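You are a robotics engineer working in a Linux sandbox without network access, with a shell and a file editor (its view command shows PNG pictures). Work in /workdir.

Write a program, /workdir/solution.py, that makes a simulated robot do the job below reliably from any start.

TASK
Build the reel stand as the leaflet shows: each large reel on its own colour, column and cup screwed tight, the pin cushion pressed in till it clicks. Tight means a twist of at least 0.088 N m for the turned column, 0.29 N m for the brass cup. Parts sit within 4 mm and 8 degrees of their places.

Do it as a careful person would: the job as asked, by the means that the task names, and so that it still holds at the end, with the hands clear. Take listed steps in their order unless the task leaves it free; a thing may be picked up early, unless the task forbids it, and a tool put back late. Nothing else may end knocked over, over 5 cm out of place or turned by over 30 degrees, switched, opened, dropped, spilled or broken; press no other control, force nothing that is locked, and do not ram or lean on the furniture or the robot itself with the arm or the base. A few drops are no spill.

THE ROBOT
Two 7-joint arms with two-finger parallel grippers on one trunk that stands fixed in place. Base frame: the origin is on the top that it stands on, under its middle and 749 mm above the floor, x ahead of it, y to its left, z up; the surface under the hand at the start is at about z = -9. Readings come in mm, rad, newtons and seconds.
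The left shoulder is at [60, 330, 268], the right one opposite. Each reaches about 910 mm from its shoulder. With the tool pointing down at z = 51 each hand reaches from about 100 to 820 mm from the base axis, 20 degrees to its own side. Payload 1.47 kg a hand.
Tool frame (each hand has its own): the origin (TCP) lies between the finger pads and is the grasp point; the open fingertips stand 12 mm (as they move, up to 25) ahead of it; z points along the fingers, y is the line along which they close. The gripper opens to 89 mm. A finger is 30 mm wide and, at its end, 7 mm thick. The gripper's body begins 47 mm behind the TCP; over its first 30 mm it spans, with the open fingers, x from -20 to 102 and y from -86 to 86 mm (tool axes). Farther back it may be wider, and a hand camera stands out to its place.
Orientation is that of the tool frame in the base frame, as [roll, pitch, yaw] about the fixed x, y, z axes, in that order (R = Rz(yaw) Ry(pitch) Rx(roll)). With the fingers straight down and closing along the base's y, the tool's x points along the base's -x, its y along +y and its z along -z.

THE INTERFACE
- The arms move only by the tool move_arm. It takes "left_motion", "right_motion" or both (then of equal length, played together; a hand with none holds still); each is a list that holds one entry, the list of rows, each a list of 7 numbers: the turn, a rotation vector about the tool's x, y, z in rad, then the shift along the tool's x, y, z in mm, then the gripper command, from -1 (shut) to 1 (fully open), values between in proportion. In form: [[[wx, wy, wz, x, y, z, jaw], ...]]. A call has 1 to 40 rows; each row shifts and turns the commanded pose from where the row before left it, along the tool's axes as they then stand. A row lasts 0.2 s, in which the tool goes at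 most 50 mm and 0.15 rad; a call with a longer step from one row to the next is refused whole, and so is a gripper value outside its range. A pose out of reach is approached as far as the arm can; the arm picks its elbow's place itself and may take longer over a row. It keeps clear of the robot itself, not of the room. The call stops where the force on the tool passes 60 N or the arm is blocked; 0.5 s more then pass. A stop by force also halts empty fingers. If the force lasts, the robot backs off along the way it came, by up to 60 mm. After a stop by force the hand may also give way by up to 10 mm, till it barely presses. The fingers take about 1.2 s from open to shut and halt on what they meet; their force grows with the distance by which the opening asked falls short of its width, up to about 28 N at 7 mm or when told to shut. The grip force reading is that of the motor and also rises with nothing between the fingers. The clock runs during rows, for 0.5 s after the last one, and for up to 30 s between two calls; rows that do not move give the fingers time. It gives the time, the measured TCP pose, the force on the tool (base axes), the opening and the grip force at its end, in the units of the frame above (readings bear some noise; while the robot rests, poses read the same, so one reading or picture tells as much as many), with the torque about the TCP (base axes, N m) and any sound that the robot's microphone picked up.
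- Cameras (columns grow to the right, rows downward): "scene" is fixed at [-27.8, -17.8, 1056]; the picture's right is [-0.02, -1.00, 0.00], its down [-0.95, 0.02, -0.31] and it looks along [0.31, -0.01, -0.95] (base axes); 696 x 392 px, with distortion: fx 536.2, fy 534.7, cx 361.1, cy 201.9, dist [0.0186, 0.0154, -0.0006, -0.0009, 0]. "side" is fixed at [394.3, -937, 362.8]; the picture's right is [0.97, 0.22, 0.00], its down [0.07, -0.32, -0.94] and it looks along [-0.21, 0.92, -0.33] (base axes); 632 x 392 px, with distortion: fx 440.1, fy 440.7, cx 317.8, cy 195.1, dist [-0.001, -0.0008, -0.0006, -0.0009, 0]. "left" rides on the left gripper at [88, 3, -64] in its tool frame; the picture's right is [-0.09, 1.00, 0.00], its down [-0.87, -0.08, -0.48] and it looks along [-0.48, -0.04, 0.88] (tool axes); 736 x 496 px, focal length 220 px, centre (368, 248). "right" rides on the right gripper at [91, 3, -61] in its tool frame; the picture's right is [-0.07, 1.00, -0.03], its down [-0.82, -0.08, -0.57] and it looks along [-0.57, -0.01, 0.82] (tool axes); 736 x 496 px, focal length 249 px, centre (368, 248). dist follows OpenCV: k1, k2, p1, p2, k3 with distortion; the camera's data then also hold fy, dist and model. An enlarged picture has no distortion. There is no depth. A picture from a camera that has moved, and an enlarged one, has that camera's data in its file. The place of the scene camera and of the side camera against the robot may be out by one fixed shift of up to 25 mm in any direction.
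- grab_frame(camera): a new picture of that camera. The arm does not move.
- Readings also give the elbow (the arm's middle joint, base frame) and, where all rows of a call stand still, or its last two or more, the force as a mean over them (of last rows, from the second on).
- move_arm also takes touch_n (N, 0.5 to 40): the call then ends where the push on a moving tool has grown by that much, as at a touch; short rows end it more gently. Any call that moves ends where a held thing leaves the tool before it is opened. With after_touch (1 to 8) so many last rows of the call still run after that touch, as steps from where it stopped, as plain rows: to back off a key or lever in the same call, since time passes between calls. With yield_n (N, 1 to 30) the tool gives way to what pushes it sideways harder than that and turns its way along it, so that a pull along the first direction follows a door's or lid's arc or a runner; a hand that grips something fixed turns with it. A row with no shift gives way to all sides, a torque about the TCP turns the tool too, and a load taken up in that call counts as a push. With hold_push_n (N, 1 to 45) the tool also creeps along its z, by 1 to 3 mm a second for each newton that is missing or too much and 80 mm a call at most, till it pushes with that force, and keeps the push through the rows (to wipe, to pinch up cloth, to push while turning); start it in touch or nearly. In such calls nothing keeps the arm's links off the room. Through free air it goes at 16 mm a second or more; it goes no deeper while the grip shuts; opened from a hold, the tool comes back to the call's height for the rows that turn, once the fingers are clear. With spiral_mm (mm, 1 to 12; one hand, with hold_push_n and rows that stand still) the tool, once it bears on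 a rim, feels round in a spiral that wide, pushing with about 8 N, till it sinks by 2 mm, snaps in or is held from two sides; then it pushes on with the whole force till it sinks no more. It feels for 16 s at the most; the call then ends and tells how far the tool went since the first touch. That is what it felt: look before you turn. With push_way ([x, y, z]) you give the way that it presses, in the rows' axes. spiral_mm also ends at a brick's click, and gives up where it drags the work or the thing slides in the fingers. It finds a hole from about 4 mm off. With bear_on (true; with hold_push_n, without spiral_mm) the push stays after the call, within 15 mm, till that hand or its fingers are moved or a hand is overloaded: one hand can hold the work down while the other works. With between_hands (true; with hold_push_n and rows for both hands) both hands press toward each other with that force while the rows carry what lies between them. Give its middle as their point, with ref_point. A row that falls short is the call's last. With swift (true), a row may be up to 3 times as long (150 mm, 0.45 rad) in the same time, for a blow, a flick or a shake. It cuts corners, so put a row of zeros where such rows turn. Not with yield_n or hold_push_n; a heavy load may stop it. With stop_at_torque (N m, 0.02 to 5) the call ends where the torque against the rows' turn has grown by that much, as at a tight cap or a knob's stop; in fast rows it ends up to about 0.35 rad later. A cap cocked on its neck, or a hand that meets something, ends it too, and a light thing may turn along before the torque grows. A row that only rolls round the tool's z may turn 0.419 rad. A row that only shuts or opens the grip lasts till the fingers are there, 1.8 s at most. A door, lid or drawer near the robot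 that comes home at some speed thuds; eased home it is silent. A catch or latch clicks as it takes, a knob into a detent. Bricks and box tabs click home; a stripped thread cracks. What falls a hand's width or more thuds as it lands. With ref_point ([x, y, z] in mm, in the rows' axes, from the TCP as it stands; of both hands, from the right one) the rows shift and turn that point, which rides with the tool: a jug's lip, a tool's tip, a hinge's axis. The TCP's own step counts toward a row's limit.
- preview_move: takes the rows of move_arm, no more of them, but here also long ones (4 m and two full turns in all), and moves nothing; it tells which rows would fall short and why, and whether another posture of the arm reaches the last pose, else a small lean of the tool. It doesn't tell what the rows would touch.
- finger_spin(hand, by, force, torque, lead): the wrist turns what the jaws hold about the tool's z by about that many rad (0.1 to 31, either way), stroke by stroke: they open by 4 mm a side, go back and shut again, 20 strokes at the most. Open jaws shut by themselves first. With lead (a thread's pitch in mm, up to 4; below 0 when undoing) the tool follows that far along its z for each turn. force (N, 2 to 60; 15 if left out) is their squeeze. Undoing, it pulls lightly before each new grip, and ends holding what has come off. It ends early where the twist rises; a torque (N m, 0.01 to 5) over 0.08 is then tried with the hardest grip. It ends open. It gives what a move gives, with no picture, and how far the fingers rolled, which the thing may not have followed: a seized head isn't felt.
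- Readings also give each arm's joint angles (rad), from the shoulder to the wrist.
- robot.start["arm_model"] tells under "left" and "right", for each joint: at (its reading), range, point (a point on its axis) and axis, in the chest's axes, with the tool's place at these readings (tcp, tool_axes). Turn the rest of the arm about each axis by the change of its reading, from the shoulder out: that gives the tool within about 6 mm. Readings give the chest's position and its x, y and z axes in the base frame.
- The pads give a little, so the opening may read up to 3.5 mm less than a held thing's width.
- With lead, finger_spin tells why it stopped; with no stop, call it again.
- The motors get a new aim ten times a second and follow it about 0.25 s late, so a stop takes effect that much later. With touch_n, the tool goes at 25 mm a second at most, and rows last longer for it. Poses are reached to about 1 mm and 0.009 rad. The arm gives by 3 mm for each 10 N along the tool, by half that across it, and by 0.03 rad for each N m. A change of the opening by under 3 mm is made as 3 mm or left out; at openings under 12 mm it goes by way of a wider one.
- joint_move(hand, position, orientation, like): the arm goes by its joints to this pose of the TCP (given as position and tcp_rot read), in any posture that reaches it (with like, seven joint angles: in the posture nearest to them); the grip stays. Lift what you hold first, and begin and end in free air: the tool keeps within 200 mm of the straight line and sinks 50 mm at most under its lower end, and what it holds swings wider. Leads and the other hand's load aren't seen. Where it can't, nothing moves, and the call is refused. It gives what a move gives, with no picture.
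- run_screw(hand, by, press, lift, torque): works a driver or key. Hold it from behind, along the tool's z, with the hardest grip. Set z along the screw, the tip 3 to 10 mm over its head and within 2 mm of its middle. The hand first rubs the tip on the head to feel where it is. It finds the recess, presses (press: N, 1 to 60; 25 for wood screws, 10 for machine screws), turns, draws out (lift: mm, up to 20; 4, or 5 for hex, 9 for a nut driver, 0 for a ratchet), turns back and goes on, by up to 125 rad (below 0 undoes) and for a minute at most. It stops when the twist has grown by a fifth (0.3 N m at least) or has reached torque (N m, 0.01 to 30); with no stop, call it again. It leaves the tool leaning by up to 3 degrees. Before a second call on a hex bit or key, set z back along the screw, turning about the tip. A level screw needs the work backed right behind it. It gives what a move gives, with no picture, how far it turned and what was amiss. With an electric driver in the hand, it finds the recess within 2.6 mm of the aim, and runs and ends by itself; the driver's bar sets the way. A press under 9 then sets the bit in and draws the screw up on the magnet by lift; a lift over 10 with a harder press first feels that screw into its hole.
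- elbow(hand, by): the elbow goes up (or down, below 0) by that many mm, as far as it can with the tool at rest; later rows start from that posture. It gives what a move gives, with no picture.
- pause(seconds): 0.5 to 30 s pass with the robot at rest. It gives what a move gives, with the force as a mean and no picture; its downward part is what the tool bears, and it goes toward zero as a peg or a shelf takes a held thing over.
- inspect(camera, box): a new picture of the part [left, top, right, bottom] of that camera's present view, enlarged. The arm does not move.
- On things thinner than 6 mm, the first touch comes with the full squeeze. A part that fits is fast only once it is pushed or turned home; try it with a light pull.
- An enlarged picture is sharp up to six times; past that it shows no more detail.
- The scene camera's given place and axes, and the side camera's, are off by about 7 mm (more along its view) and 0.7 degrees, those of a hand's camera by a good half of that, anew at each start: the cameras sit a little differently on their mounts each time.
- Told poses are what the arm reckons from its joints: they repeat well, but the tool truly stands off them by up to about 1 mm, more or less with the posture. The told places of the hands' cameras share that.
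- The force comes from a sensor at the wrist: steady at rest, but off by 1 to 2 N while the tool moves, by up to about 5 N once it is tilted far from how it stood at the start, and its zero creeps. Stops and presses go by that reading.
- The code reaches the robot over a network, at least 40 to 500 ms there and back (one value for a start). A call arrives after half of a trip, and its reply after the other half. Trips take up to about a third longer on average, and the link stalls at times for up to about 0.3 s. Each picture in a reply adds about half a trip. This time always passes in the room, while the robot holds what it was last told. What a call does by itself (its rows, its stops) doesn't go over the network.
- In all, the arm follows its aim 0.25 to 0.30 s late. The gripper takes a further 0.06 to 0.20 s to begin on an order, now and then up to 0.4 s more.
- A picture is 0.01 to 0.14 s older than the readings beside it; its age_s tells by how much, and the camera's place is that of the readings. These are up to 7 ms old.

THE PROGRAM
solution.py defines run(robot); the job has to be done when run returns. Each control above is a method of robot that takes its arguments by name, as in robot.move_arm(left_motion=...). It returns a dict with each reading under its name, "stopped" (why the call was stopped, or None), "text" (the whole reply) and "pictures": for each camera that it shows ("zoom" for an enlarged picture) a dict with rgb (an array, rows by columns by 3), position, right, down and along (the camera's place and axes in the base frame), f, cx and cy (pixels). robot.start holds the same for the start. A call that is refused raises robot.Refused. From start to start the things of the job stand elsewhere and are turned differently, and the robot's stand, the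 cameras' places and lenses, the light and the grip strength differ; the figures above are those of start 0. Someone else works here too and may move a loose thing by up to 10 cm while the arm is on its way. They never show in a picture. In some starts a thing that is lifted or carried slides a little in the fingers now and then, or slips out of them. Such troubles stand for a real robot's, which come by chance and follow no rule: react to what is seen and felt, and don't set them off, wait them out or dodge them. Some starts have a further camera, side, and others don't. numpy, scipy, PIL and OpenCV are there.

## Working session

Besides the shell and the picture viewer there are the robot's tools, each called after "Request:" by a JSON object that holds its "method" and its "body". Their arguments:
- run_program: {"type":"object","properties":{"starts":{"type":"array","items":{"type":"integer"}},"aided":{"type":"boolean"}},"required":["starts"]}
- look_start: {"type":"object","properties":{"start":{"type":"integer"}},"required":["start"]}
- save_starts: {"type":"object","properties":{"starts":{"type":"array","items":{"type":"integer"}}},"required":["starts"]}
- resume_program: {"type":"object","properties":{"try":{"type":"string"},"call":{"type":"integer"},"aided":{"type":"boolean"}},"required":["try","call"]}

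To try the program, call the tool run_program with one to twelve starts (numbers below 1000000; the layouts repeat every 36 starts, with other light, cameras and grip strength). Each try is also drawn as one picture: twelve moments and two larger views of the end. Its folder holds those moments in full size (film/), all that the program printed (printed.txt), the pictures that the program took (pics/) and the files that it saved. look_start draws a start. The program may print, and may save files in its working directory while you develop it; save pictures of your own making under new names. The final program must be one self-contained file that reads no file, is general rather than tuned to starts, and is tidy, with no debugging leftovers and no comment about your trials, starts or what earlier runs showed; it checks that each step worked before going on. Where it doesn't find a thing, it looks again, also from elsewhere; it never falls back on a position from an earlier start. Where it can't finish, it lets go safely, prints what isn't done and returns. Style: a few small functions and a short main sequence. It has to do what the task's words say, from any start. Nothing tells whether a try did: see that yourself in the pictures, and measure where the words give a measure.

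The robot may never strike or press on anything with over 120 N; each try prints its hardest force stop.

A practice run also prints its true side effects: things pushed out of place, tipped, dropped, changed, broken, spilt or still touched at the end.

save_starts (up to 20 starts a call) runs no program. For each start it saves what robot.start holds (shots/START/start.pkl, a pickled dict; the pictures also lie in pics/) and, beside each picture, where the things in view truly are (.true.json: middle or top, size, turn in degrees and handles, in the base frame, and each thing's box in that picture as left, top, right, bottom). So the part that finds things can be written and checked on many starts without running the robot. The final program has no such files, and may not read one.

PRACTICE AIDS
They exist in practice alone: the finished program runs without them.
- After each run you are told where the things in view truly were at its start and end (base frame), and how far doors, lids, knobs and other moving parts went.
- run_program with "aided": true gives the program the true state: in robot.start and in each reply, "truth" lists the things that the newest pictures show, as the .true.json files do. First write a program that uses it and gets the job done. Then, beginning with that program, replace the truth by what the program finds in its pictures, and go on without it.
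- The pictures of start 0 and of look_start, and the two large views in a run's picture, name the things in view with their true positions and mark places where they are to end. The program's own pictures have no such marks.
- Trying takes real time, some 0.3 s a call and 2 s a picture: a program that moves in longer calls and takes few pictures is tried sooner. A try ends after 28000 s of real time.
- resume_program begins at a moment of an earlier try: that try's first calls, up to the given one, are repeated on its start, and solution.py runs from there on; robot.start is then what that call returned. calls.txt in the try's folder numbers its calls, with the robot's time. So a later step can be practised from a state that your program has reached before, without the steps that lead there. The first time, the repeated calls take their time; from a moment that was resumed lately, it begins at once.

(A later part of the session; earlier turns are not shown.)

```bash
cd /workdir; cat src/a_head.py src/d_arm.py src/e_bench.py
```

```text
"""Builds the reel stand with two arms, guided by the hand cameras and the wrist sensors.

Lengths are in mm, angles in rad; a pose is a 4 x 4 matrix in the base frame.
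"""
from contextlib import suppress
from copy import copy
from dataclasses import dataclass, replace
from itertools import product, takewhile

import cv2
import numpy as np
from numpy import pi
from numpy.linalg import inv, norm
from scipy.optimize import least_squares, linear_sum_assignment
from scipy.spatial.distance import cdist
from scipy.spatial.transform import Rotation


class Failed(Exception):
    """A step did not work out."""


class OutOfReach(Failed):
    """A move cannot be made; nothing has been disturbed."""


# ---------------------------------------------------------------- poses

def shift(x=0.0, y=0.0, z=0.0):
    pose = np.eye(4)
    pose[:3, 3] = x, y, z
    return pose


def turn(x=0.0, y=0.0, z=0.0):
    pose = np.eye(4)
    pose[:3, :3] = Rotation.from_rotvec([x, y, z]).as_matrix()
    return pose


def nudge(six):
    return shift(*six[:3]) @ turn(*six[3:])


def pivoted(pose, pivot, change):
    return pivot @ change @ inv(pivot) @ pose


def pointing(at, heading, tilt=0.0):
    """The tool pointing down, with its camera looking along the heading; a tilt raises the camera."""
    return shift(*at) @ turn(z=heading) @ turn(y=pi + tilt)


def place(pose):
    return pose[:3, 3]


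def rotvec(pose):
    return Rotation.from_matrix(pose[:3, :3]).as_rotvec()


def apply(pose, points):
    return np.asarray(points) @ pose[:3, :3].T + place(pose)


def unit(vectors):
    return vectors / (norm(vectors, axis=-1, keepdims=True) + 1e-9)


def wrap(angle):
    return (angle + pi) % (2 * pi) - pi


def bearing(vector):
    return np.arctan2(vector[1], vector[0])


def around(count, span=2 * pi):
    return np.arange(count) * span / count


def circle(count, radius=1.0):
    angles = around(count)
    return radius * np.c_[np.cos(angles), np.sin(angles), 0 * angles]


def box(xs, ys, zs, step):
    return np.array(list(product(*(np.linspace(a, b, int((b - a) / step) + 2) for a, b in (xs, ys, zs)))))


# ---------------------------------------------------------------- arms

TIP = 24.5  # how far the fingertips stand ahead of the tool point
PLAY = 10  # by how much open fingers are wider than what they take
HOVER = shift(z=70)


class Link:
    """Passes calls on to the robot, and keeps its newest readings and all that it has told."""

    def __init__(self, robot):
        self.robot, self.readings, self.told = robot, dict(robot.start), []

    def __call__(self, control, **arguments):
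        try:
            reply = getattr(self.robot, control)(**arguments)
        except self.robot.Refused as refusal:
            raise OutOfReach(f"{control} was refused: {refusal}") from None
        self.readings.update(reply)
        self.told.append(reply["text"])
        return reply


class Arm:
    def __init__(self, link, name):
        self.link, self.name, self.side = link, name, 1 if name == "left" else -1
        self.model = {key: np.array(value, float) for key, value in link.readings["arm_model"][name].items()}
        self.chest = np.array(link.readings["chest position"])
        self.gap, self.mount = self.read("opening"), np.eye(4)
        self.camera = View(link("grab_frame", camera=name)["pictures"][name], self.mount)
        self.lens = inv(self.pose) @ self.camera.told
        shoulder = (1.8, 0.1, -1.7) if name == "left" else (0, 0, 0)  # with its housing away from the other arm
        self.rest = np.array([*shoulder, 1.1, 0, 2.35, 0])
        self.load = self.hold = None  # the part in the fingers, and its pose in the tool frame

    def read(self, name):
        return np.array(self.link.readings[f"{self.name}_{name}"], float)

    @property
    def pose(self):
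        return nudge([*self.read("position"), *Rotation.from_euler("xyz", self.read("tcp_rot")).as_rotvec()])

    def outward(self, point):
        return bearing(point[:2] - self.model["point"][0, :2])

    def heading(self, pose):
        """The angle of the first joint that points the arm at this pose's wrist."""
        return self.model["axis"][0, 2] * self.outward(apply(pose, [0, 0, -200]))

    def distance(self, points):
        return norm(points[..., :2] - self.model["point"][0, :2], axis=-1)

    def roll_left(self):
        """How far the wrist can still roll on about the tool's z."""
        return 2.8 - self.read("joint angles")[6] * self.model["axis"][6] @ self.model["tool_axes"][2]

    def chain(self, joints):
        """The tool's pose, and a point and the axis of each joint, at these joint angles."""
        model, pose, points, axes = self.model, shift(*self.chest), [], []
        turns = Rotation.from_rotvec(model["axis"] * (joints - model["at"])[:, None]).as_matrix()
        for point, axis, rotation in zip(model["point"], model["axis"], turns):
            points.append(apply(pose, point))
            axes.append(pose[:3, :3] @ axis)
            pose[:3, :3] = pose[:3, :3] @ rotation
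            pose[:3, 3] = points[-1] - pose[:3, :3] @ point
        pose[:3] = np.c_[pose[:3, :3] @ model["tool_axes"].T, apply(pose, model["tcp"])]
        return pose, np.array(points), np.array(axes)

    def converge(self, joints, goal, still):
        """Moves the joint angles, all but one, till the tool is at the goal. Tells whether it got there."""
        for _ in range(25):
            pose, points, axes = self.chain(joints)
            error = np.r_[place(goal) - place(pose), 300 * rotvec(goal @ inv(pose))]
            if norm(error) < 0.3:
                return True
            rates = np.c_[np.cross(axes, place(pose) - points), 300 * axes].T * (np.arange(7) != still)
            step = rates.T @ np.linalg.solve(rates @ rates.T + 25 * np.eye(6), error)
            joints += step / max(1, 2 * abs(step).max())
        return False

    def solve(self, goal):
        """Joint angles for a pose, with the elbow up and every joint off its limits; else None."""
        heading, spin = self.heading(goal), self.model["axis"][0, 2] * bearing(goal[:, 0])
        joints = np.array([heading, 0, 0, 2.2, 0, 0.8, wrap(heading - spin)])
        if not self.converge(joints, goal, 2):
            return None
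        swivel = np.clip(joints[0] + 0.25, 0, 1) * np.clip(max(1 - 4 * joints[1], 3 * joints[0] - 3.5), 0, 1)
        joints[[0, 2]] += -swivel, swivel  # keeps the elbow off a wall at the side, and off the camera's mast
        reached, (low, high) = self.converge(joints, goal, 0), self.model["range"].T
        joints[6] = wrap(joints[6])
        return joints if reached and min(*(joints - low), *(high - joints)) > 0.08 else None

    def limbs(self, joints):
        """Centres of balls, of some 55 mm radius, along the arm from the shoulder to the gripper."""
        pose, points, axes = self.chain(joints)
        housings = [points[joint] + aside * axes[joint] + share * (points[joint + 1] - points[joint])
                    for joint, aside in ((1, -65), (1, 15), (3, -25), (3, 70)) for share in (0, 0.45)]
        return np.vstack([housings, subdivide([*points, apply(pose, [0, 0, -60])], 60)])

    def hull(self, gap):
        """Points on the hand, in the tool frame."""
        half = gap / 2
        finger = np.vstack([box((-15, 15), (half, half + 7), (11, TIP), 7),
                            box((-15, 15), (half, half + 13), (-20, 11), 9),
                            box((-17, 17), (half, half + 20), (-32, -20), 12),
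                            box((-17, 17), (0, half + 35), (-47, -32), 16),
                            box((-25, 25), (0, half + 46), (-130, -47), 18)])
        camera = apply(self.lens, box((-16, 16), (-16, 16), (-32, 2), 12))
        return np.vstack([finger, finger * [1, -1, 1], camera, box((-56, -30), (-17, 17), (-125, -85), 18)])

    def play(self, rows, **options):
        """Runs rows of (turn, shift). Tells whether a touch or twist that was asked for ended them."""
        rows = [[*map(float, row), float(np.clip(self.gap / 44.5 - 1, -1, 1))] for row in rows]
        for first in range(0, len(rows), 40):
            reply = self.link("move_arm", **{f"{self.name}_motion": [rows[first:first + 40]]}, **options)
            stop = reply["stopped"]
            if stop and (not options or "left the tool" in stop or "robot's body" in stop):
                raise Failed(stop)
            if stop:
                return True
        return False

    def move(self, goal, step=35.0, **options):
        """Goes straight to a pose, by so many mm a row at most."""
        change = inv(self.pose) @ goal
        spin = rotvec(change)
        count = int(max(norm(place(change)) / step, norm(spin) / 0.13)) + 1
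        return self.play([np.r_[spin, apply(turn(*(-spin * row / count)), place(change))] / count
                          for row in range(count)], **options)

    def preview(self, goal):
        change = inv(self.pose) @ goal
        row = np.r_[rotvec(change), place(change), 0].tolist()
        if "fall short" in self.link("preview_move", **{f"{self.name}_motion": [[row]]})["text"]:
            raise OutOfReach("the arm would fall short")

    def assume(self, joints):
        """Goes to a posture by the joints. Tells whether the robot found a way there."""
        start, goal = self.pose, self.chain(joints)[0]
        angles = Rotation.from_matrix(goal[:3, :3]).as_euler("xyz")
        try:
            stop = self.link("joint_move", hand=self.name, position=place(goal).tolist(),
                             orientation=angles.tolist(), like=joints.tolist())["stopped"]
        except OutOfReach:
            return False
        if stop and "blocked" in stop:
            self.move(shift(*30 * unit(place(start) - place(self.pose) + [0, 0, 5])) @ self.pose, 12)
        if stop:
            raise Failed(stop)
        return True

    def follow(self, way):
        """Goes from posture to posture: at one go, else in short steps, else by rows along the same way."""
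        for start, end in zip(way, way[1:]):
            if abs(end - self.read("joint angles")).max() > 0.05 and not self.assume(end):
                for joints in subdivide([start, end], 0.4)[1:]:
                    if not self.assume(joints):
                        self.preview(self.chain(joints)[0])
                        self.move(self.chain(joints)[0])

    def grip(self, gap):
        self.gap = gap
        self.play(np.zeros((1, 6)))

    def press(self, force, rows=6, spin=0.0, **options):
        """Pushes straight down, rolling by `spin` in each row."""
        return self.play([[0, 0, spin, 0, 0, 0]] * rows, hold_push_n=force,
                         push_way=(-self.pose[2, :3]).tolist(), **options)

    def look(self, shape, pose, margin, past_load=True):
        """An enlarged view of where a shape is expected."""
        self.camera.told = self.pose @ self.lens
        pixels, size = self.camera.project(apply(pose, shape.rims(margin))), self.camera.size
        across, down = np.clip(pixels.real, 0, size.real), np.clip(pixels.imag, 0, size.imag)
        corners = [int(edge) for edge in (across.min(), down.min(), across.max(), down.max())]
        view = View(self.link("inspect", camera=self.name, box=corners)["pictures"]["zoom"], self.mount)
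        pads = [(x, side * (self.read("opening") / 2 + 6), 0) for x in (-10, -3, 3, 10) for side in (-1, 1)]
        view.hand.append((copies(turned((6.5, -45), (6.5, TIP)), pads), self.pose))
        if self.load and past_load:
            view.hand.append((self.load.shape, self.pose @ self.hold))
        return view



# ---------------------------------------------------------------- the bench

@dataclass(eq=False)
class Thing:
    name: str
    shape: Shape
    host: str = None  # what it goes on
    seat: tuple = (0, 0, 0)  # where its foot belongs on the stand
    waist: float = 0  # the height on it down to which the fingers go
    depth: float = 0  # how far it sinks onto its host
    proud: float = 0  # how much of that is left for screwing or pressing
    tilts: tuple = (0,)  # the ways it can come to rest
    pose: np.ndarray = None
    lay: np.ndarray = None  # its pose before it was lifted
    marks: Shape = None  # what to look for, where that is not its shape
    fast: bool = False  # whether it is screwed tight

    @property
    def looks(self):
        return self.marks or self.shape

    @property
    def proof(self):
        """The share of its outline that a close look has to show; a pin's few edges are easily matched by chance."""
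        return 0.77 if self.name == "pin" else 0.55

    @property
    def height(self):
        return self.shape.rims()[:, 2].max()

    def width(self, low, high):
        profile = subdivide(self.shape.bodies[0][1], 1)
        return 2 * profile[(profile[:, 1] > low) & (profile[:, 1] < high), 0].max()

    @property
    def middle(self):
        return self.middle_at(self.pose)

    def middle_at(self, pose):
        return apply(pose, [0, 0, self.height / 2])


DECKS = {"base": 18, "tier": 105, "block": 20}  # the heights of flat tops


def parts_list():
    """The parts in the leaflet's order."""
    rows = [("column", COLUMN, "base", [(0, 0, 18)], (57, 13, 4), (pi / 2, 0)),
            ("large reel", LARGE, "base", SPOTS, (20, 36, 0), (0, pi / 2)),
            ("tier", TIER, "base", [(0, 0, 90)], (17.5, 38, 0), (0, 0.2, 0.4)),
            ("cup", CUP, "tier", [(0, 0, 118)], (15, 10, 4), (0, 1.05, pi / 2, pi)),
            ("pin", PIN, "tier", HOLES + [0, 0, 78], (22, 12, 0), (0, pi / 2)),
            ("small reel", SMALL, "tier", HOLES + [0, 0, 90], (14, 32, 0), (0, pi / 2)),
            ("cushion", CUSHION, "cup", [(0, 0, 140)], (11, 8, 1.5), (0, 0.95, pi / 2, 2.1, 2.6, pi))]
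    return [Thing(name, shape, host, seat, *sizes, tilts)
            for name, shape, host, seats, sizes, tilts in rows for seat in seats]


class Bench:
    """The arms, and what is known of the things in front of them."""

    def __init__(self, robot):
        self.link = Link(robot)
        self.arms = [Arm(self.link, name) for name in ("left", "right")]
        self.base, self.block = Thing("base", BASE), Thing("block", BLOCK)
        self.leaflet, self.feet = Thing("leaflet", LEAFLET), Thing("robot", ROBOT_FEET, pose=np.eye(4))
        self.scale, self.built, self.loose = 1.0, [self.base], parts_list()
        self.sized, self.surveys, self.first_views, self.first_found = False, 0, [], []
        self.misses, self.tried = [], []  # for the part at hand: where it was not to be had, and poses already tried

    @property
    def table(self):
        return self.base.pose[2, 3]

    @property
    def deck(self):
        return [thing for thing in self.built if thing.name in DECKS][-1]

    def crown(self, deck):
        """The shape of a deck with what stands on it below the next one, in the base's frame."""
        above = takewhile(lambda thing: thing.name not in DECKS, self.built[self.built.index(deck) + 1:])
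        return sum((thing.shape.moved(thing.seat) for thing in (deck, *above)), Shape())

    def resize(self):
        """Gives the things the size that the base was found to have."""
        for thing in (self.base, self.block, *self.loose):
            thing.shape, thing.seat = thing.shape.moved(scale=self.scale), np.multiply(thing.seat, self.scale)
            thing.waist, thing.depth = thing.waist * self.scale, thing.depth * self.scale
        self.block.marks, self.sized = FULL_BLOCK.moved(scale=self.scale), True

    def things(self, skip=()):
        return [thing for thing in (self.feet, self.leaflet, self.block, *self.built, *self.loose)
                if thing.pose is not None and thing not in skip]

    def other(self, arm):
        return self.arms[arm is self.arms[0]]

    def host(self, part):
        return next(thing for thing in self.built if thing.name == part.host)

    def seat(self, part):
        return self.base.pose @ shift(*part.seat)

    def in_place(self, part, pose, slack):
        """Whether a part at this pose is on its seat; the tier must also have a hole over the red spot."""
        error = inv(self.seat(part)) @ pose
        return norm(place(error)) < slack and (part.name != "tier" or abs(wrap(4 * bearing(error[:, 0]))) < 0.3)

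    def set_stand(self, thing, pose):
        """Puts the stand where one of its parts was seen."""
        for each in self.built:
            each.pose = pose @ shift(*np.subtract(each.seat, thing.seat))

    def tick_off(self):
        """Counts the next part as built. Pins show how the tier is turned once its holes are covered."""
        part = self.loose.pop(0)
        self.built.append(part)
        part.pose, host = self.seat(part), self.host(part)
        if part.name == "pin":
            host.marks = host.looks + part.shape.moved(part.seat - host.seat)

    def missed(self, point):
        return sum(norm(point - miss) < 12 for miss in self.misses)

    def screens(self, point, but):
        return [(thing.shape, thing.pose) for thing in self.things([but]) if norm(thing.middle - point) < 120]

    def posts(self, skip=()):
        return np.vstack([thing.shape.posts(thing.pose) for thing in self.things(skip)])

    def clearance(self, points, skip=()):
        """Each point's distance from the nearest thing or from the wall behind the leaflet, up to 80 mm."""
        room, posts = np.full(len(points), 80.0), self.posts(skip)
        outside = posts[:, :3] - np.clip(posts[:, :3], points.min(0), points.max(0) + [0, 0, np.inf])
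        for x, y, top, radius in posts[norm(outside, axis=1) < posts[:, 3] + 80]:
            aside = np.hypot(points[:, 0] - x, points[:, 1] - y) - radius
            room = np.minimum(room, np.maximum(aside, points[:, 2] - top))
        if self.leaflet.pose is not None:
            x, y, z = apply(inv(self.leaflet.pose), points).T
            sheet = np.max([0.5 * z - 0.87 * x - 4, abs(y) - 215, z - 290], 0)
            wall = 195 - 0.1 * abs(y) - x
            room = np.min([room, sheet, wall], 0)
        return room


# ---------------------------------------------------------------- getting about

ROOM = 450  # how far aside the arms may go freely; beyond that there may be a wall


def forward(arm, joints):
    """The nearest posture that is over the table, and does not have the shoulder tucked in."""
    heading, swivel = arm.heading(arm.chain(joints)[0]), (0.25 - joints[2]) * (joints[2] < -0.2 - abs(joints[1]))
    return joints + [np.clip(heading, -0.12, 1.15) - heading - swivel, 0, swivel, 0, 0, 0, 0]


def stations(arm, start, end):
    """Joint angles on a way that changes the posture only with the arm ahead."""
    first, last = forward(arm, start), forward(arm, end)
    return [start, *np.linspace(first, last, int(abs((last - first)[[0, 2]].sum())) + 2), end]


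def headroom(bench, arm, way, last):
    """How near the hand and its load come to anything, up to 20 mm, on a way that leads on to a last posture."""
    now, way = arm.read("joint angles"), subdivide(way, 0.15)
    spreads = [abs(arm.limbs(joints)[:, 1]).max() + 55 for joints in (now, forward(arm, now), last, *way)]
    if max(spreads) > max(ROOM, *spreads[:3]) + 20:
        return -np.inf
    hand = arm.hull(arm.read("opening"))
    if arm.load:
        hand = np.vstack([hand, apply(arm.hold, arm.load.shape.rims())])
    return min(20, *(bench.clearance(apply(arm.chain(joints)[0], hand), [arm.load]).min() for joints in way))


def routes(arm, goal):
    """Ways toward a goal, the lowest first, as (the pose to rise to before, if any; the postures on the way)."""
    now = arm.read("joint angles")
    for floor in (0, 160, 200, 240, 300, 400):
        start, end = (shift(z=max(0, floor - pose[2, 3])) @ pose for pose in (arm.pose, goal))
        first, last, rises = arm.solve(start), arm.solve(end), floor > arm.pose[2, 3] + 3
        if last is not None and not rises:
            yield None, stations(arm, now, last)
        if last is not None and first is not None:
            yield (start, stations(arm, first, last)) if rises else (None, [now, *stations(arm, first, last)])


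def clear_route(bench, arm, goal):
    last, best = arm.solve(goal), (0, None, None)
    for start, way in routes(arm, goal) if last is not None else ():
        best = max(best, (headroom(bench, arm, way, last), start, way), key=lambda route: route[0])
        if best[0] >= 20:
            break
    if best[0] <= 0:
        raise OutOfReach("the hand has no clear way")
    return best[1:]


def glide(bench, arm, goal):
    """Takes the hand to a pose. The arm picks its own posture as it rises, so the way is then weighed anew."""
    for _ in range(6):
        start, way = clear_route(bench, arm, goal)
        if start is None:
            arm.follow(way)
            return arm.move(goal)
        arm.move(start)
    raise OutOfReach("the hand does not rise")


def park(bench, arm):
    home = arm.chain(arm.rest)[0]
    if norm(place(arm.pose) - place(home)) > 10:
        glide(bench, arm, home)
        arm.follow([arm.read("joint angles"), arm.rest])


def travel(bench, arm, goal):
    park(bench, bench.other(arm))
    glide(bench, arm, goal)


def hover(bench, options, what):
    """Brings a hand over the easiest (effort, arm, pose, ...) that the robot can do. Gives that choice."""
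    for cost, arm, tool, *more in sorted(options, key=lambda option: option[0]):
        if cost < np.inf:
            with suppress(OutOfReach):
                travel(bench, arm, HOVER @ tool)
                arm.preview(tool)
                bench.tried.append(tool)
                return arm, tool, *more
    raise OutOfReach(f"no hand can get at {what}")


def effort(bench, arm, tool, gap, part=None, steep=0.5):
    """How awkward a pose is for an arm: infinite where it is out of reach or would hit something."""
    hand, reach = apply(tool, arm.hull(gap)), arm.distance(place(tool))
    if hand[:, 2].min() < bench.table + 0.3 or -tool[2, 2] < steep or reach < 102:
        return np.inf
    room = bench.clearance(hand, [part]).min()
    if room < 0.5 or (joints := arm.solve(tool)) is None or (raised := arm.solve(HOVER @ tool)) is None:
        return np.inf
    other = bench.other(arm)
    limbs, parked = np.vstack([arm.limbs(raised), arm.limbs(joints)]), other.limbs(other.rest)
    apart = min(cdist(limbs, parked).min() - 115, cdist(hand, parked).min() - 55)
    spread = max(abs(hand[:, 1]).max(), abs(limbs[:, 1]).max() + 55)
    beyond = max(0, spread - max(abs(tool[1, 3]) + 50, ROOM))
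    risky = spread > max(ROOM + 50, arm.side * bench.base.pose[1, 3] + 570)
    if apart < 1 or risky or bench.clearance(limbs[-6:-1], [part]).min() < 45:
        return np.inf
    again = sum(norm(place(old) - place(tool)) < 30 and norm(rotvec(inv(old) @ tool)) < 0.3 for old in bench.tried)
    strain = max(0, 0.06 * (reach - 560), 2 * (108 - reach))
    return 5 * again + 12 / room + 60 / apart + 0.1 * joints[6] ** 2 + 0.1 * beyond + strain
```

```bash
cd /workdir; cat src/g_handle.py; 
```

```text
# ---------------------------------------------------------------- handling

LEANS = (0, -0.15, 0.15, -0.3, 0.3, -0.45, -0.6, 0.6, -0.8)
FOOT_LEANS = (-pi / 2, pi / 2, pi)


def grasp(part, lean, past=10):
    """The tool's pose on a part, and the part's width there.

    `lean` is the angle from straight above the upright part; leaning fingertips have their middle
    so far `past` its axis. From a right angle on, they keep to the foot and leave the top to the other hand.
    """
    if abs(lean) < 1:
        tool = shift(z=part.waist) @ turn(y=pi + lean) @ shift(past * np.clip(lean / 0.3, -1, 1), 0, -TIP)
        return tool, part.width(part.waist, part.height)
    edge = part.waist - 4
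    width = part.width(edge - 30, edge)
    if lean == pi:
        return shift(z=edge - TIP), width
    return shift(z=edge - 15) @ turn(y=pi + lean) @ shift(z=min(9, width / 2 - 0.8) - TIP), width


def placings(bench, arm, part, hold, width):
    """The ways to bring a held part to its seat, as (effort, arm, the tool's pose)."""
    tools = [bench.seat(part) @ turn(z=spin) @ inv(hold) for spin in around(4 if part.name == "tier" else 20)]
    return [(effort(bench, arm, tool, width + PLAY, part), arm, tool) for tool in tools]


def onward_effort(bench, arm, part, lean, past):
    """What it takes to get a part from this grasp to its seat, if need be by setting it down between."""
    tool, width = grasp(part, lean, past)
    if lean in FOOT_LEANS:
        return 60 if lean == pi / 2 else 20
    return 12 * abs(lean) + 5 - past / 2 + min(25, *(cost for cost, *_ in placings(bench, arm, part, inv(tool), width)))


def side_grasps(bench, arm, part):
    """The ways to take a part by its sides, as (effort, arm, the tool's pose, width, lean)."""
    level = 0 if part.pose[2, 2] > 0.99 else bearing(part.pose[2])  # a spin with both fingers at one height
    for lean, past in (*product(LEANS + FOOT_LEANS, [10]), *product((-0.3, -0.45, -0.6), (0, -8))):
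        tool, width = grasp(part, lean, past)
        tools = [part.pose @ turn(z=level + spin) @ tool for spin in around(24)]
        costs = [effort(bench, arm, tool, width + PLAY, part) + 40 * abs(tool[2, 1]) for tool in tools]
        if min(costs) < np.inf:
            onward = onward_effort(bench, arm, part, lean, past)
            yield from ((cost + onward, arm, tool, width, lean) for cost, tool in zip(costs, tools))


def odd_grasps(bench, arm, part):
    """Further ways to take a part, by an end or by both, which only serve to get it out of a tight spot."""
    points = apply(part.pose, surface(part.shape.bodies[0][1]).reshape(-1, 3))
    deep = min(7, part.middle[2] - points[:, 2].min() - 1)
    spins = around(4) if abs(part.pose[2, 2]) < 0.2 else around(2) + pi / 2
    for spin, aside, tilt, roll in product(spins, np.linspace(-0.45, 0.45, 7), (0, -0.3, 0.3, -0.6), (0, -0.25, 0.25)):
        tips = pointing(part.middle, bearing(part.pose[:, 2]) + spin) @ shift(aside * part.height, 0, deep)
        tool = shift(z=10 * abs(tilt)) @ tips @ turn(roll, tilt) @ shift(z=-TIP)
        x, y, z = apply(inv(tool), points).T
        width, inner = (2 * y[(abs(x) < 15 - rim) & (z < TIP - rim / 3)].max(initial=0) for rim in (-2, 4))
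        if width - 0.3 < inner and 0 < width < 70:
            cost = effort(bench, arm, tool, width + PLAY, part)
            yield cost + 20 * abs(aside) + 10 * norm([tilt, roll]), arm, tool, width, None


def take(arm, goal, width):
    """Feels its way to a pose with open fingers, and shuts them on something of this width."""
    arm.grip(width + PLAY)
    for step in (5, 2):
        arm.move(goal, step, touch_n=5)
        if norm(place(goal) - place(arm.pose)) > 3:
            raise Failed("the fingers were held up on their way")
    arm.grip(0)
    if abs(arm.read("opening") - width) > 2 + 0.08 * width:
        arm.grip(width + PLAY)
        raise Failed("the fingers did not get hold")


def release(arm):
    if arm.load:
        arm.load.pose = arm.pose @ arm.hold
    arm.load = None
    arm.grip(arm.read("opening") + PLAY)


def hover_to_take(bench, part):
    """Brings a hand over a part. Gives the arm, the tool's pose, the width and the lean of the grasp."""
    def options(kind):
        return [option for arm in bench.arms for option in kind(bench, arm, part)]

    try:
        return hover(bench, options(side_grasps), f"the {part.name}")
    except OutOfReach:
        return hover(bench, options(odd_grasps), f"the {part.name}")


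def pick_up(bench, part):
    """Lifts a part. Gives the arm that has it and the lean of its grasp."""
    bench.misses.append(part.middle)
    arm, tool, width, lean = hover_to_take(bench, part)
    tool = inv(part.pose) @ tool
    part.pose = part.lay = locate(bench, arm, part)
    take(arm, part.pose @ tool, width)
    bench.misses.pop()
    hold = inv(arm.pose) @ part.pose
    arm.load, arm.hold, part.pose = part, shift(y=-part.middle_at(hold)[1]) @ hold, None
    arm.move(HOVER @ arm.pose, 12)
    return arm, lean


def hand_over(bench, giver, lean):
    """Passes a part that is held by its foot to the other hand, which takes it by the top."""
    part, taker, tilt = giver.load, bench.other(giver), abs(lean) / 2
    travel(bench, giver, pointing((320, 0, 170 + 80 * tilt), giver.side * pi / 2, tilt) @ turn(z=pi))
    tool, width = grasp(part, 0)
    goal = min((giver.pose @ giver.hold @ turn(z=spin) @ tool for spin in around(360)), key=lambda goal: goal[2, 0])
    glide(bench, taker, shift(y=taker.side * 80) @ goal @ shift(z=-70))
    taker.move(goal @ shift(z=-70))
    take(taker, goal, width)
    release(giver)
    taker.load, taker.hold, part.pose = part, inv(tool), None
    giver.move(giver.pose @ shift(z=-50))
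    giver.move(shift(y=giver.side * 100) @ giver.pose)
    return taker


def set_down(bench, arm):
    """Puts the held part on a free spot within easy reach: upright if it is held by the top, else as it lay."""
    part, gap = arm.load, arm.read("opening") + PLAY
    rest = np.eye(4) if arm.hold[2, 2] < -0.65 else part.lay
    points = apply(rest, part.shape.rims())
    tool = shift(*-points.mean(0)[:2], -points[:, 2].min()) @ rest @ inv(arm.hold)
    spots = box((180, 440), (-300, 300), (bench.table, bench.table), 12)[::2]
    room = np.minimum(bench.clearance(spots) - np.ptp(points, axis=0)[:2].max() / 2, 45)
    handy = np.min([each.distance(spots) for each in bench.arms], 0)
    costs = -room - 0.2 * handy.clip(0, 300) + 0.02 * norm(spots - place(arm.pose), axis=1)
    goals = [(costs[index], shift(*spots[index]) @ turn(z=spin) @ tool)
             for index in np.argsort(costs)[:100:10] for spin in around(8) if room[index] > 0]
    _, goal = hover(bench, [(cost + effort(bench, arm, goal, gap), arm, goal) for cost, goal in goals], "a free spot")
    arm.move(shift(z=-8) @ goal, 2, touch_n=3)
    release(arm)
    part.pose = goal @ arm.hold
    arm.move(HOVER @ arm.pose, 12)


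def make_room(bench, part):
    """Moves away the loose part that crowds this one most."""
    others = [other for other in bench.loose if other is not part and other.pose is not None]
    for other in sorted(others, key=lambda other: norm(other.middle - part.middle))[:1]:
        if norm(other.middle - part.middle) < 50 + part.height / 2 and other.name != "pin":
            set_down(bench, pick_up(bench, other)[0])


def clear_round_stand(bench):
    """Moves away the loose parts that the stand would hem in by the time they are needed."""
    for index, part in enumerate(bench.loose):
        if index and part.pose is not None and norm(part.middle - place(bench.base.pose)) < 200:
            later = copy(bench)
            later.built = bench.built + [replace(each, pose=bench.seat(each)) for each in bench.loose[:index]]
            later.loose = bench.loose[index:]
            if not any(cost < 18 for arm in bench.arms for cost, *_ in side_grasps(later, arm, part)):
                set_down(bench, pick_up(bench, part)[0])


def fetch(bench, part):
    """Gets a part into a hand that can bring it to its seat."""
    if bench.missed(part.middle):
        make_room(bench, part)
    for _ in range(3):
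        arm, lean = pick_up(bench, part)
        if lean in (-pi / 2, pi):
            arm = hand_over(bench, arm, lean)
        ways = [] if lean is None else placings(bench, arm, part, arm.hold, arm.read("opening"))
        if any(cost < 25 for cost, *_ in ways):
            return arm
        set_down(bench, arm)
    raise Failed(f"no hand can bring the {part.name} to its place")


def look_at_stand(bench, arm, part):
    host = bench.host(part)
    bench.set_stand(host, locate(bench, arm, host))


def seen_hold(bench, arm):
    """Looks how the part sits between the fingers, where it may have slid. Gives its pose in the tool frame."""
    part, expected = arm.load, arm.pose @ arm.hold
    view, pivot = arm.look(part.shape, expected, 15, past_load=False), arm.pose @ shift(z=12)
    view.screens = bench.screens(place(expected), part)
    aside = 0 if part.name == "pin" else 1  # a pin is too thin to show its distance from the camera
    pose = sweep(view, part.shape, expected, pivot, (5 * aside, 0, 7, 0, 0.3, 0))
    pose, quality = fit(view, part.shape, pose, pivot, (aside, 0.3, 1, 0, 0.03, 0))
    return inv(arm.pose) @ pose if quality > max(0.8, part.proof + 0.12) else arm.hold


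def insert(bench, arm):
    """Lowers the held part onto its seat. If it stays high, the hand looks again and feels round for the hole."""
    def goal(hold):
        return bench.seat(part) @ spin @ inv(hold)

    def home(hold):
        return arm.pose[2, 3] - goal(hold)[2, 3] < part.proud + 3

    part = arm.load
    _, tool = hover(bench, placings(bench, arm, part, arm.hold, arm.read("opening")), f"the {part.name}'s place")
    spin = inv(bench.seat(part)) @ tool @ arm.hold
    for force, rows, feel in ((8, 12, {}), (15, 3, {"spiral_mm": 4})):
        look_at_stand(bench, arm, part)
        for above, step in ((part.depth + 12, 4), (part.depth + 5, 4), (-6, 1.5)):
            if arm.move(shift(z=above) @ goal(arm.hold), step, touch_n=5):
                break
        if not home(arm.hold):
            arm.press(force, rows, **feel)
        if home(arm.hold) or home(seen_hold(bench, arm)):
            release(arm)
        arm.move(HOVER @ arm.pose, 12)
        if not arm.load:
            return
        arm.hold = seen_hold(bench, arm)
    raise Failed(f"the {part.name} does not go home")


def check_seated(bench, arm, part, proud=0):
    look_at_stand(bench, arm, part)
    seat, slack = bench.seat(part), 2 if "reel" in part.name else 1
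    view = arm.look(part.shape, seat, 18)
    view.screens = bench.screens(place(seat), part)
    pose = sweep(view, part.shape, shift(z=3) @ seat, seat, (slack, slack, 5, 0, 0, pi / 4))
    pose, quality = fit(view, part.shape, pose, seat, (0.3, 0.3, 2, 0, 0, 0.05))
    if quality < part.proof or not bench.in_place(part, pose, 5 + proud):
        raise Failed(f"the {part.name} is not seen in its place")
```

```bash
cd /workdir; cat src/h_job.py; cat runs/075_start380/printed.txt
```

```text
# ---------------------------------------------------------------- fastening

TWISTS = {"column": (0.088, 0.2), "cup": (0.29, 0.44)}  # N m: what counts as tight, and what is aimed at


def over(bench, arm, part, tool):
    return pointing(place(bench.seat(part) @ tool), arm.outward(place(bench.base.pose)) + pi)


def reach_over(bench, part, tool, gap):
    """Brings the handier arm straight over a part on the stand. Gives it and its pose down on the part."""
    goals = {arm: over(bench, arm, part, tool) for arm in bench.arms}
    arm, _ = hover(bench, [(effort(bench, arm, goal, gap, part) + norm(place(arm.pose - goal)) / 50, arm, goal)
                           for arm, goal in goals.items()], f"the {part.name}")
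    look_at_stand(bench, arm, part)
    return arm, over(bench, arm, part, tool)


def regrip(arm, goal, width, roll):
    """Opens, rolls the wrist to so far from its end, and takes hold. Gives the twist that the free hand read."""
    arm.grip(width + PLAY)
    arm.play([[0, 0, (arm.roll_left() - roll) / 16, 0, 0, 0]] * 16 + [[0] * 6] * 5)
    zero = arm.read("ft_torque")[2]
    take(arm, pointing(place(goal), bearing(-arm.pose[:, 0])), width)
    return zero


def pinch_tier(bench, seen, helpers):
    """One of these arms takes the tier by its edge, with a level hand. Gives that arm."""
    tier, thickness, back = bench.deck, 15 * bench.scale, shift(z=-45)
    edge = pointing((0, 0, thickness / 2), 0, -pi / 2) @ shift(z=-45 * bench.scale - TIP)
    tools = [seen @ turn(z=spin) @ edge @ turn(z=way * pi / 2) for spin in around(24) for way in (-1, 1)]
    ways = [(arm, tool @ back, tool) for arm in helpers for tool in tools if arm.side * tool[1, 2] < -0.5]
    costs = [sum(effort(bench, arm, pose, thickness + PLAY, tier, -1) for pose in poses) for arm, *poses in ways]
    helper, near, tool = hover(bench, [(cost, *way) for cost, way in zip(costs, ways)], "the tier's edge")
    helper.grip(thickness + PLAY)
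    helper.move(near, 12)
    take(helper, tool, thickness)
    return helper


def ease_cup(bench, cup, seen):
    """Turns the cup back while the other hand holds the tier, so that the column does not come undone instead."""
    tool, width = grasp(cup, 0)
    goals = {arm: over(bench, arm, cup, tool) for arm in bench.arms}
    helper = pinch_tier(bench, seen, [bench.other(arm) for arm, goal in goals.items()
                                      if effort(bench, arm, goal, width + PLAY, cup) < np.inf])
    arm = bench.other(helper)
    glide(bench, arm, HOVER @ goals[arm])
    for _ in range(2):
        regrip(arm, goals[arm], width, 0.7)
        arm.press(2, 40, -0.1)
    cup.fast = False
    release(arm)
    arm.move(HOVER @ arm.pose, 12)
    park(bench, arm)
    release(helper)
    helper.move(helper.pose @ shift(z=-45), 12)
    helper.move(HOVER @ helper.pose)


def drag_tier(bench, seen, skew):
    """Shut fingers drag the loose tier round into line."""
    tier, deck = bench.deck, np.multiply((46, 0, 15), bench.scale) + [0, 0, TIP]
    tools = [seen @ turn(z=spin + pi / 4) @ pointing(deck, way * pi / 2) for spin in around(4) for way in (-1, 1)]
    arm, tool = hover(bench, [(effort(bench, arm, tool, 0, tier), arm, tool)
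                              for arm in bench.arms for tool in tools], "the tier")
    arm.grip(0)
    arm.move(shift(z=-4) @ tool, 3, touch_n=2)
    arm.press(3, 12, skew / 12, ref_point=place(inv(arm.pose) @ seen).tolist())
    arm.move(HOVER @ arm.pose, 12)


def square_tier(bench, cup):
    """Looks whether the tier under the cup still has a hole over the red reel; if not, sets it right."""
    tier = bench.deck
    for attempt in range(6):
        arm, _ = reach_over(bench, tier, shift(z=72 * bench.scale + TIP), 0)
        seen = locate(bench, arm, tier)
        skew = bearing((inv(tier.pose) @ seen)[:, 0])
        if abs(skew) < (0.065 if cup.fast else 0.04):
            return arm
        if cup.fast or attempt == 3:
            ease_cup(bench, cup, seen)
        else:
            drag_tier(bench, seen, skew)
    raise Failed("the tier is not in line with the red reel")


def jolted(arm, pose):
    return abs(arm.pose[2, 3] - pose[2, 3]) > 2.5


def stroke(arm, start, zero, tight, aim):
    """Turns the gripped part on till the wrist or the thread is at its end. Gives the most twist that it bore.

    The push keeps the base from turning along.
    """
    wary = 0.04 + tight / 6  # at first, and for a while after this much twist, it goes slowly
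    twists = [wary] + [0] * 6
    while arm.roll_left() > 0.2 and max(twists) < aim and not jolted(arm, start):
        force, spin = (8, 0.02) if max(twists[-8:]) >= wary else (4, 0.15)
        arm.press(force, 2, spin)
        twists.append(arm.read("ft_torque")[2] - zero)
        if max(twists[-6:]) < max(twists) > aim / 2:  # the pads are slipping
            break
    return max(twists)


def wind(arm, goal, width, tight, aim):
    """Turns a part on, stroke by stroke. Tells whether it got tight; a jolt ends it early."""
    for _ in range(8):
        twist = stroke(arm, goal, regrip(arm, goal, width, 5.5), tight, aim)
        upset, goal = jolted(arm, goal), arm.pose
        if upset or twist > tight + 0.04:
            return not upset
    return False


def screw(bench, part, tight, aim):
    """Screws a part tight. The cup may drag the tier round as it clamps it, and then has to be done anew."""
    (tool, width), clamps = grasp(part, 0), bench.built[-1].name == "tier"
    for _ in range(4):
        if clamps:
            square_tier(bench, part)
        arm, goal = reach_over(bench, part, shift(z=part.proud) @ tool, width + PLAY)
        part.fast = wind(arm, goal, width, tight, aim)
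        arm.grip(width + PLAY)
        arm.move(HOVER @ arm.pose, 12)
        if clamps:
            arm = square_tier(bench, part)
        if part.fast:
            return arm
    raise Failed(f"the {part.name} does not get tight")


def nip_up(bench):
    """Work on the tier can ease the column's thread; a twist on the cup's rim draws it tight again."""
    cup = next(thing for thing in bench.built if thing.name == "cup")
    screw(bench, replace(cup, waist=0.7 * cup.height, proud=0), *TWISTS["column"])


def press_home(bench, part, told):
    """Presses on the part with shut fingers, harder each time, till it has clicked."""
    def clicked():
        return any("snap" in text or "click" in text for text in bench.link.told[told:])

    arm, goal = reach_over(bench, part, shift(z=part.height + TIP), 0)
    arm.grip(0)
    for force in (25, 45, 45):
        arm.move(shift(z=-4) @ goal, 3, touch_n=4)
        arm.press(force, 12)
        arm.move(HOVER @ goal, 12)
        if clicked():
            return arm
    raise Failed(f"the {part.name} does not click")


# ---------------------------------------------------------------- the job

def draw_in(arm):
    """Takes the elbow away from a wall at the side, and the hand away from the leaflet ahead."""
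    if abs(arm.read("elbow")[1]) > ROOM - 30:
        arm.link("elbow", hand=arm.name, by=100)
    arm.move(shift(min(0, 420 - arm.pose[0, 3]), 0, max(0, 300 - arm.pose[2, 3])) @ arm.pose)


def clear_hands(bench):
    """Frees both hands, puts down what they hold, and takes them out of the way."""
    for arm in bench.arms:
        if arm.load is None or arm.read("opening") < 2:
            arm.load = None
            release(arm)
    for arm in sorted(bench.arms, key=lambda arm: (bool(arm.load), arm.side * arm.pose[1, 3])):
        if arm.pose[2, 3] < 400:
            arm.move(HOVER @ arm.pose if arm.pose[2, 2] < -0.8 else arm.pose @ shift(z=-70), 12)
        if arm.load:
            set_down(bench, arm)
        park(bench, arm)


def add_part(bench, part):
    """Puts the next part on the stand; after a mishap it takes stock and tries again."""
    told, bench.misses, bench.tried = len(bench.link.told), [], []
    for attempt in range(9):
        try:
            if attempt or part.pose is None:
                clear_hands(bench)
                survey(bench)
            if part.pose is None:
                raise Failed(f"the {part.name} is not to be seen")
            if not bench.in_place(part, part.pose, 8):
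                if part.name == "column" and attempt < 4:
                    clear_round_stand(bench)
                if part.host == "cup":
                    nip_up(bench)
                arm = fetch(bench, part)
                insert(bench, arm)
            else:
                bench.misses.append(part.middle)
                arm, _ = reach_over(bench, part, shift(z=130), 0)
                check_seated(bench, arm, part, part.proud)
            if part.name in TWISTS:
                arm = screw(bench, part, *TWISTS[part.name])
            elif part.proud:
                arm = press_home(bench, part, told)
            return check_seated(bench, arm, part)
        except Failed as mishap:
            print(f"{part.name}: {mishap}")
    raise Failed(f"the {part.name} could not be fitted")


def review(bench):
    """Looks at the small reels once more; any that has come off is to be fitted anew."""
    for part in [part for part in bench.built if part.name == "small reel"]:
        try:
            check_seated(bench, reach_over(bench, part, shift(z=100), 0)[0], part)
        except Failed:
            bench.built.remove(part)
            bench.loose.append(replace(part, pose=None))


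def build(bench):
    while bench.loose:
        add_part(bench, bench.loose[0])
        bench.tick_off()


def run(robot):
    bench = Bench(robot)
    try:
        for arm in bench.arms:
            with suppress(Failed):
                draw_in(arm)
        build(bench)
        review(bench)
        build(bench)
        print("The reel stand is built.")
    except Failed as reason:
        print(f"Stopped, as {reason}. Not done: {', '.join(part.name for part in bench.loose)}.")
    try:
        clear_hands(bench)
    except Failed as reason:
        print(f"The hands could not be cleared: {reason}.")
large reel: the base is not where it was seen
cup: stopped in row 3 (right hand): the arm was blocked; the commanded pose is now the measured one
cup: stopped in row 5 (right hand): the arm was blocked (hand on something outside); the commanded pose is now the measured one
cup: stopped in row 3 (right hand): the arm was blocked (hand on something outside); the commanded pose is now the measured one
cup: stopped in row 3 (right hand): the arm was blocked (hand on something outside); the commanded pose is now the measured one
cup: stopped in row 4 (right hand): the arm was blocked (hand on something outside); the commanded pose is now the measured one
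cup: stopped in row 5 (right hand): the arm was blocked (hand on something outside); the commanded pose is now the measured one
cup: stopped in row 3 (right hand): the arm was blocked (hand on something outside); the commanded pose is now the measured one
cup: stopped in row 3 (right hand): the arm was blocked (hand on something outside); the commanded pose is now the measured one
cup: stopped in row 5 (right hand): the arm was blocked (hand on something outside); the commanded pose is now the measured one
Stopped, as the cup could not be fitted. Not done: cup, pin, pin, pin, pin, small reel, small reel, small reel, small reel, cushion.
The hands could not be cleared: stopped in row 3 (right hand): the arm was blocked (hand on something outside); the commanded pose is now the measured one.
```

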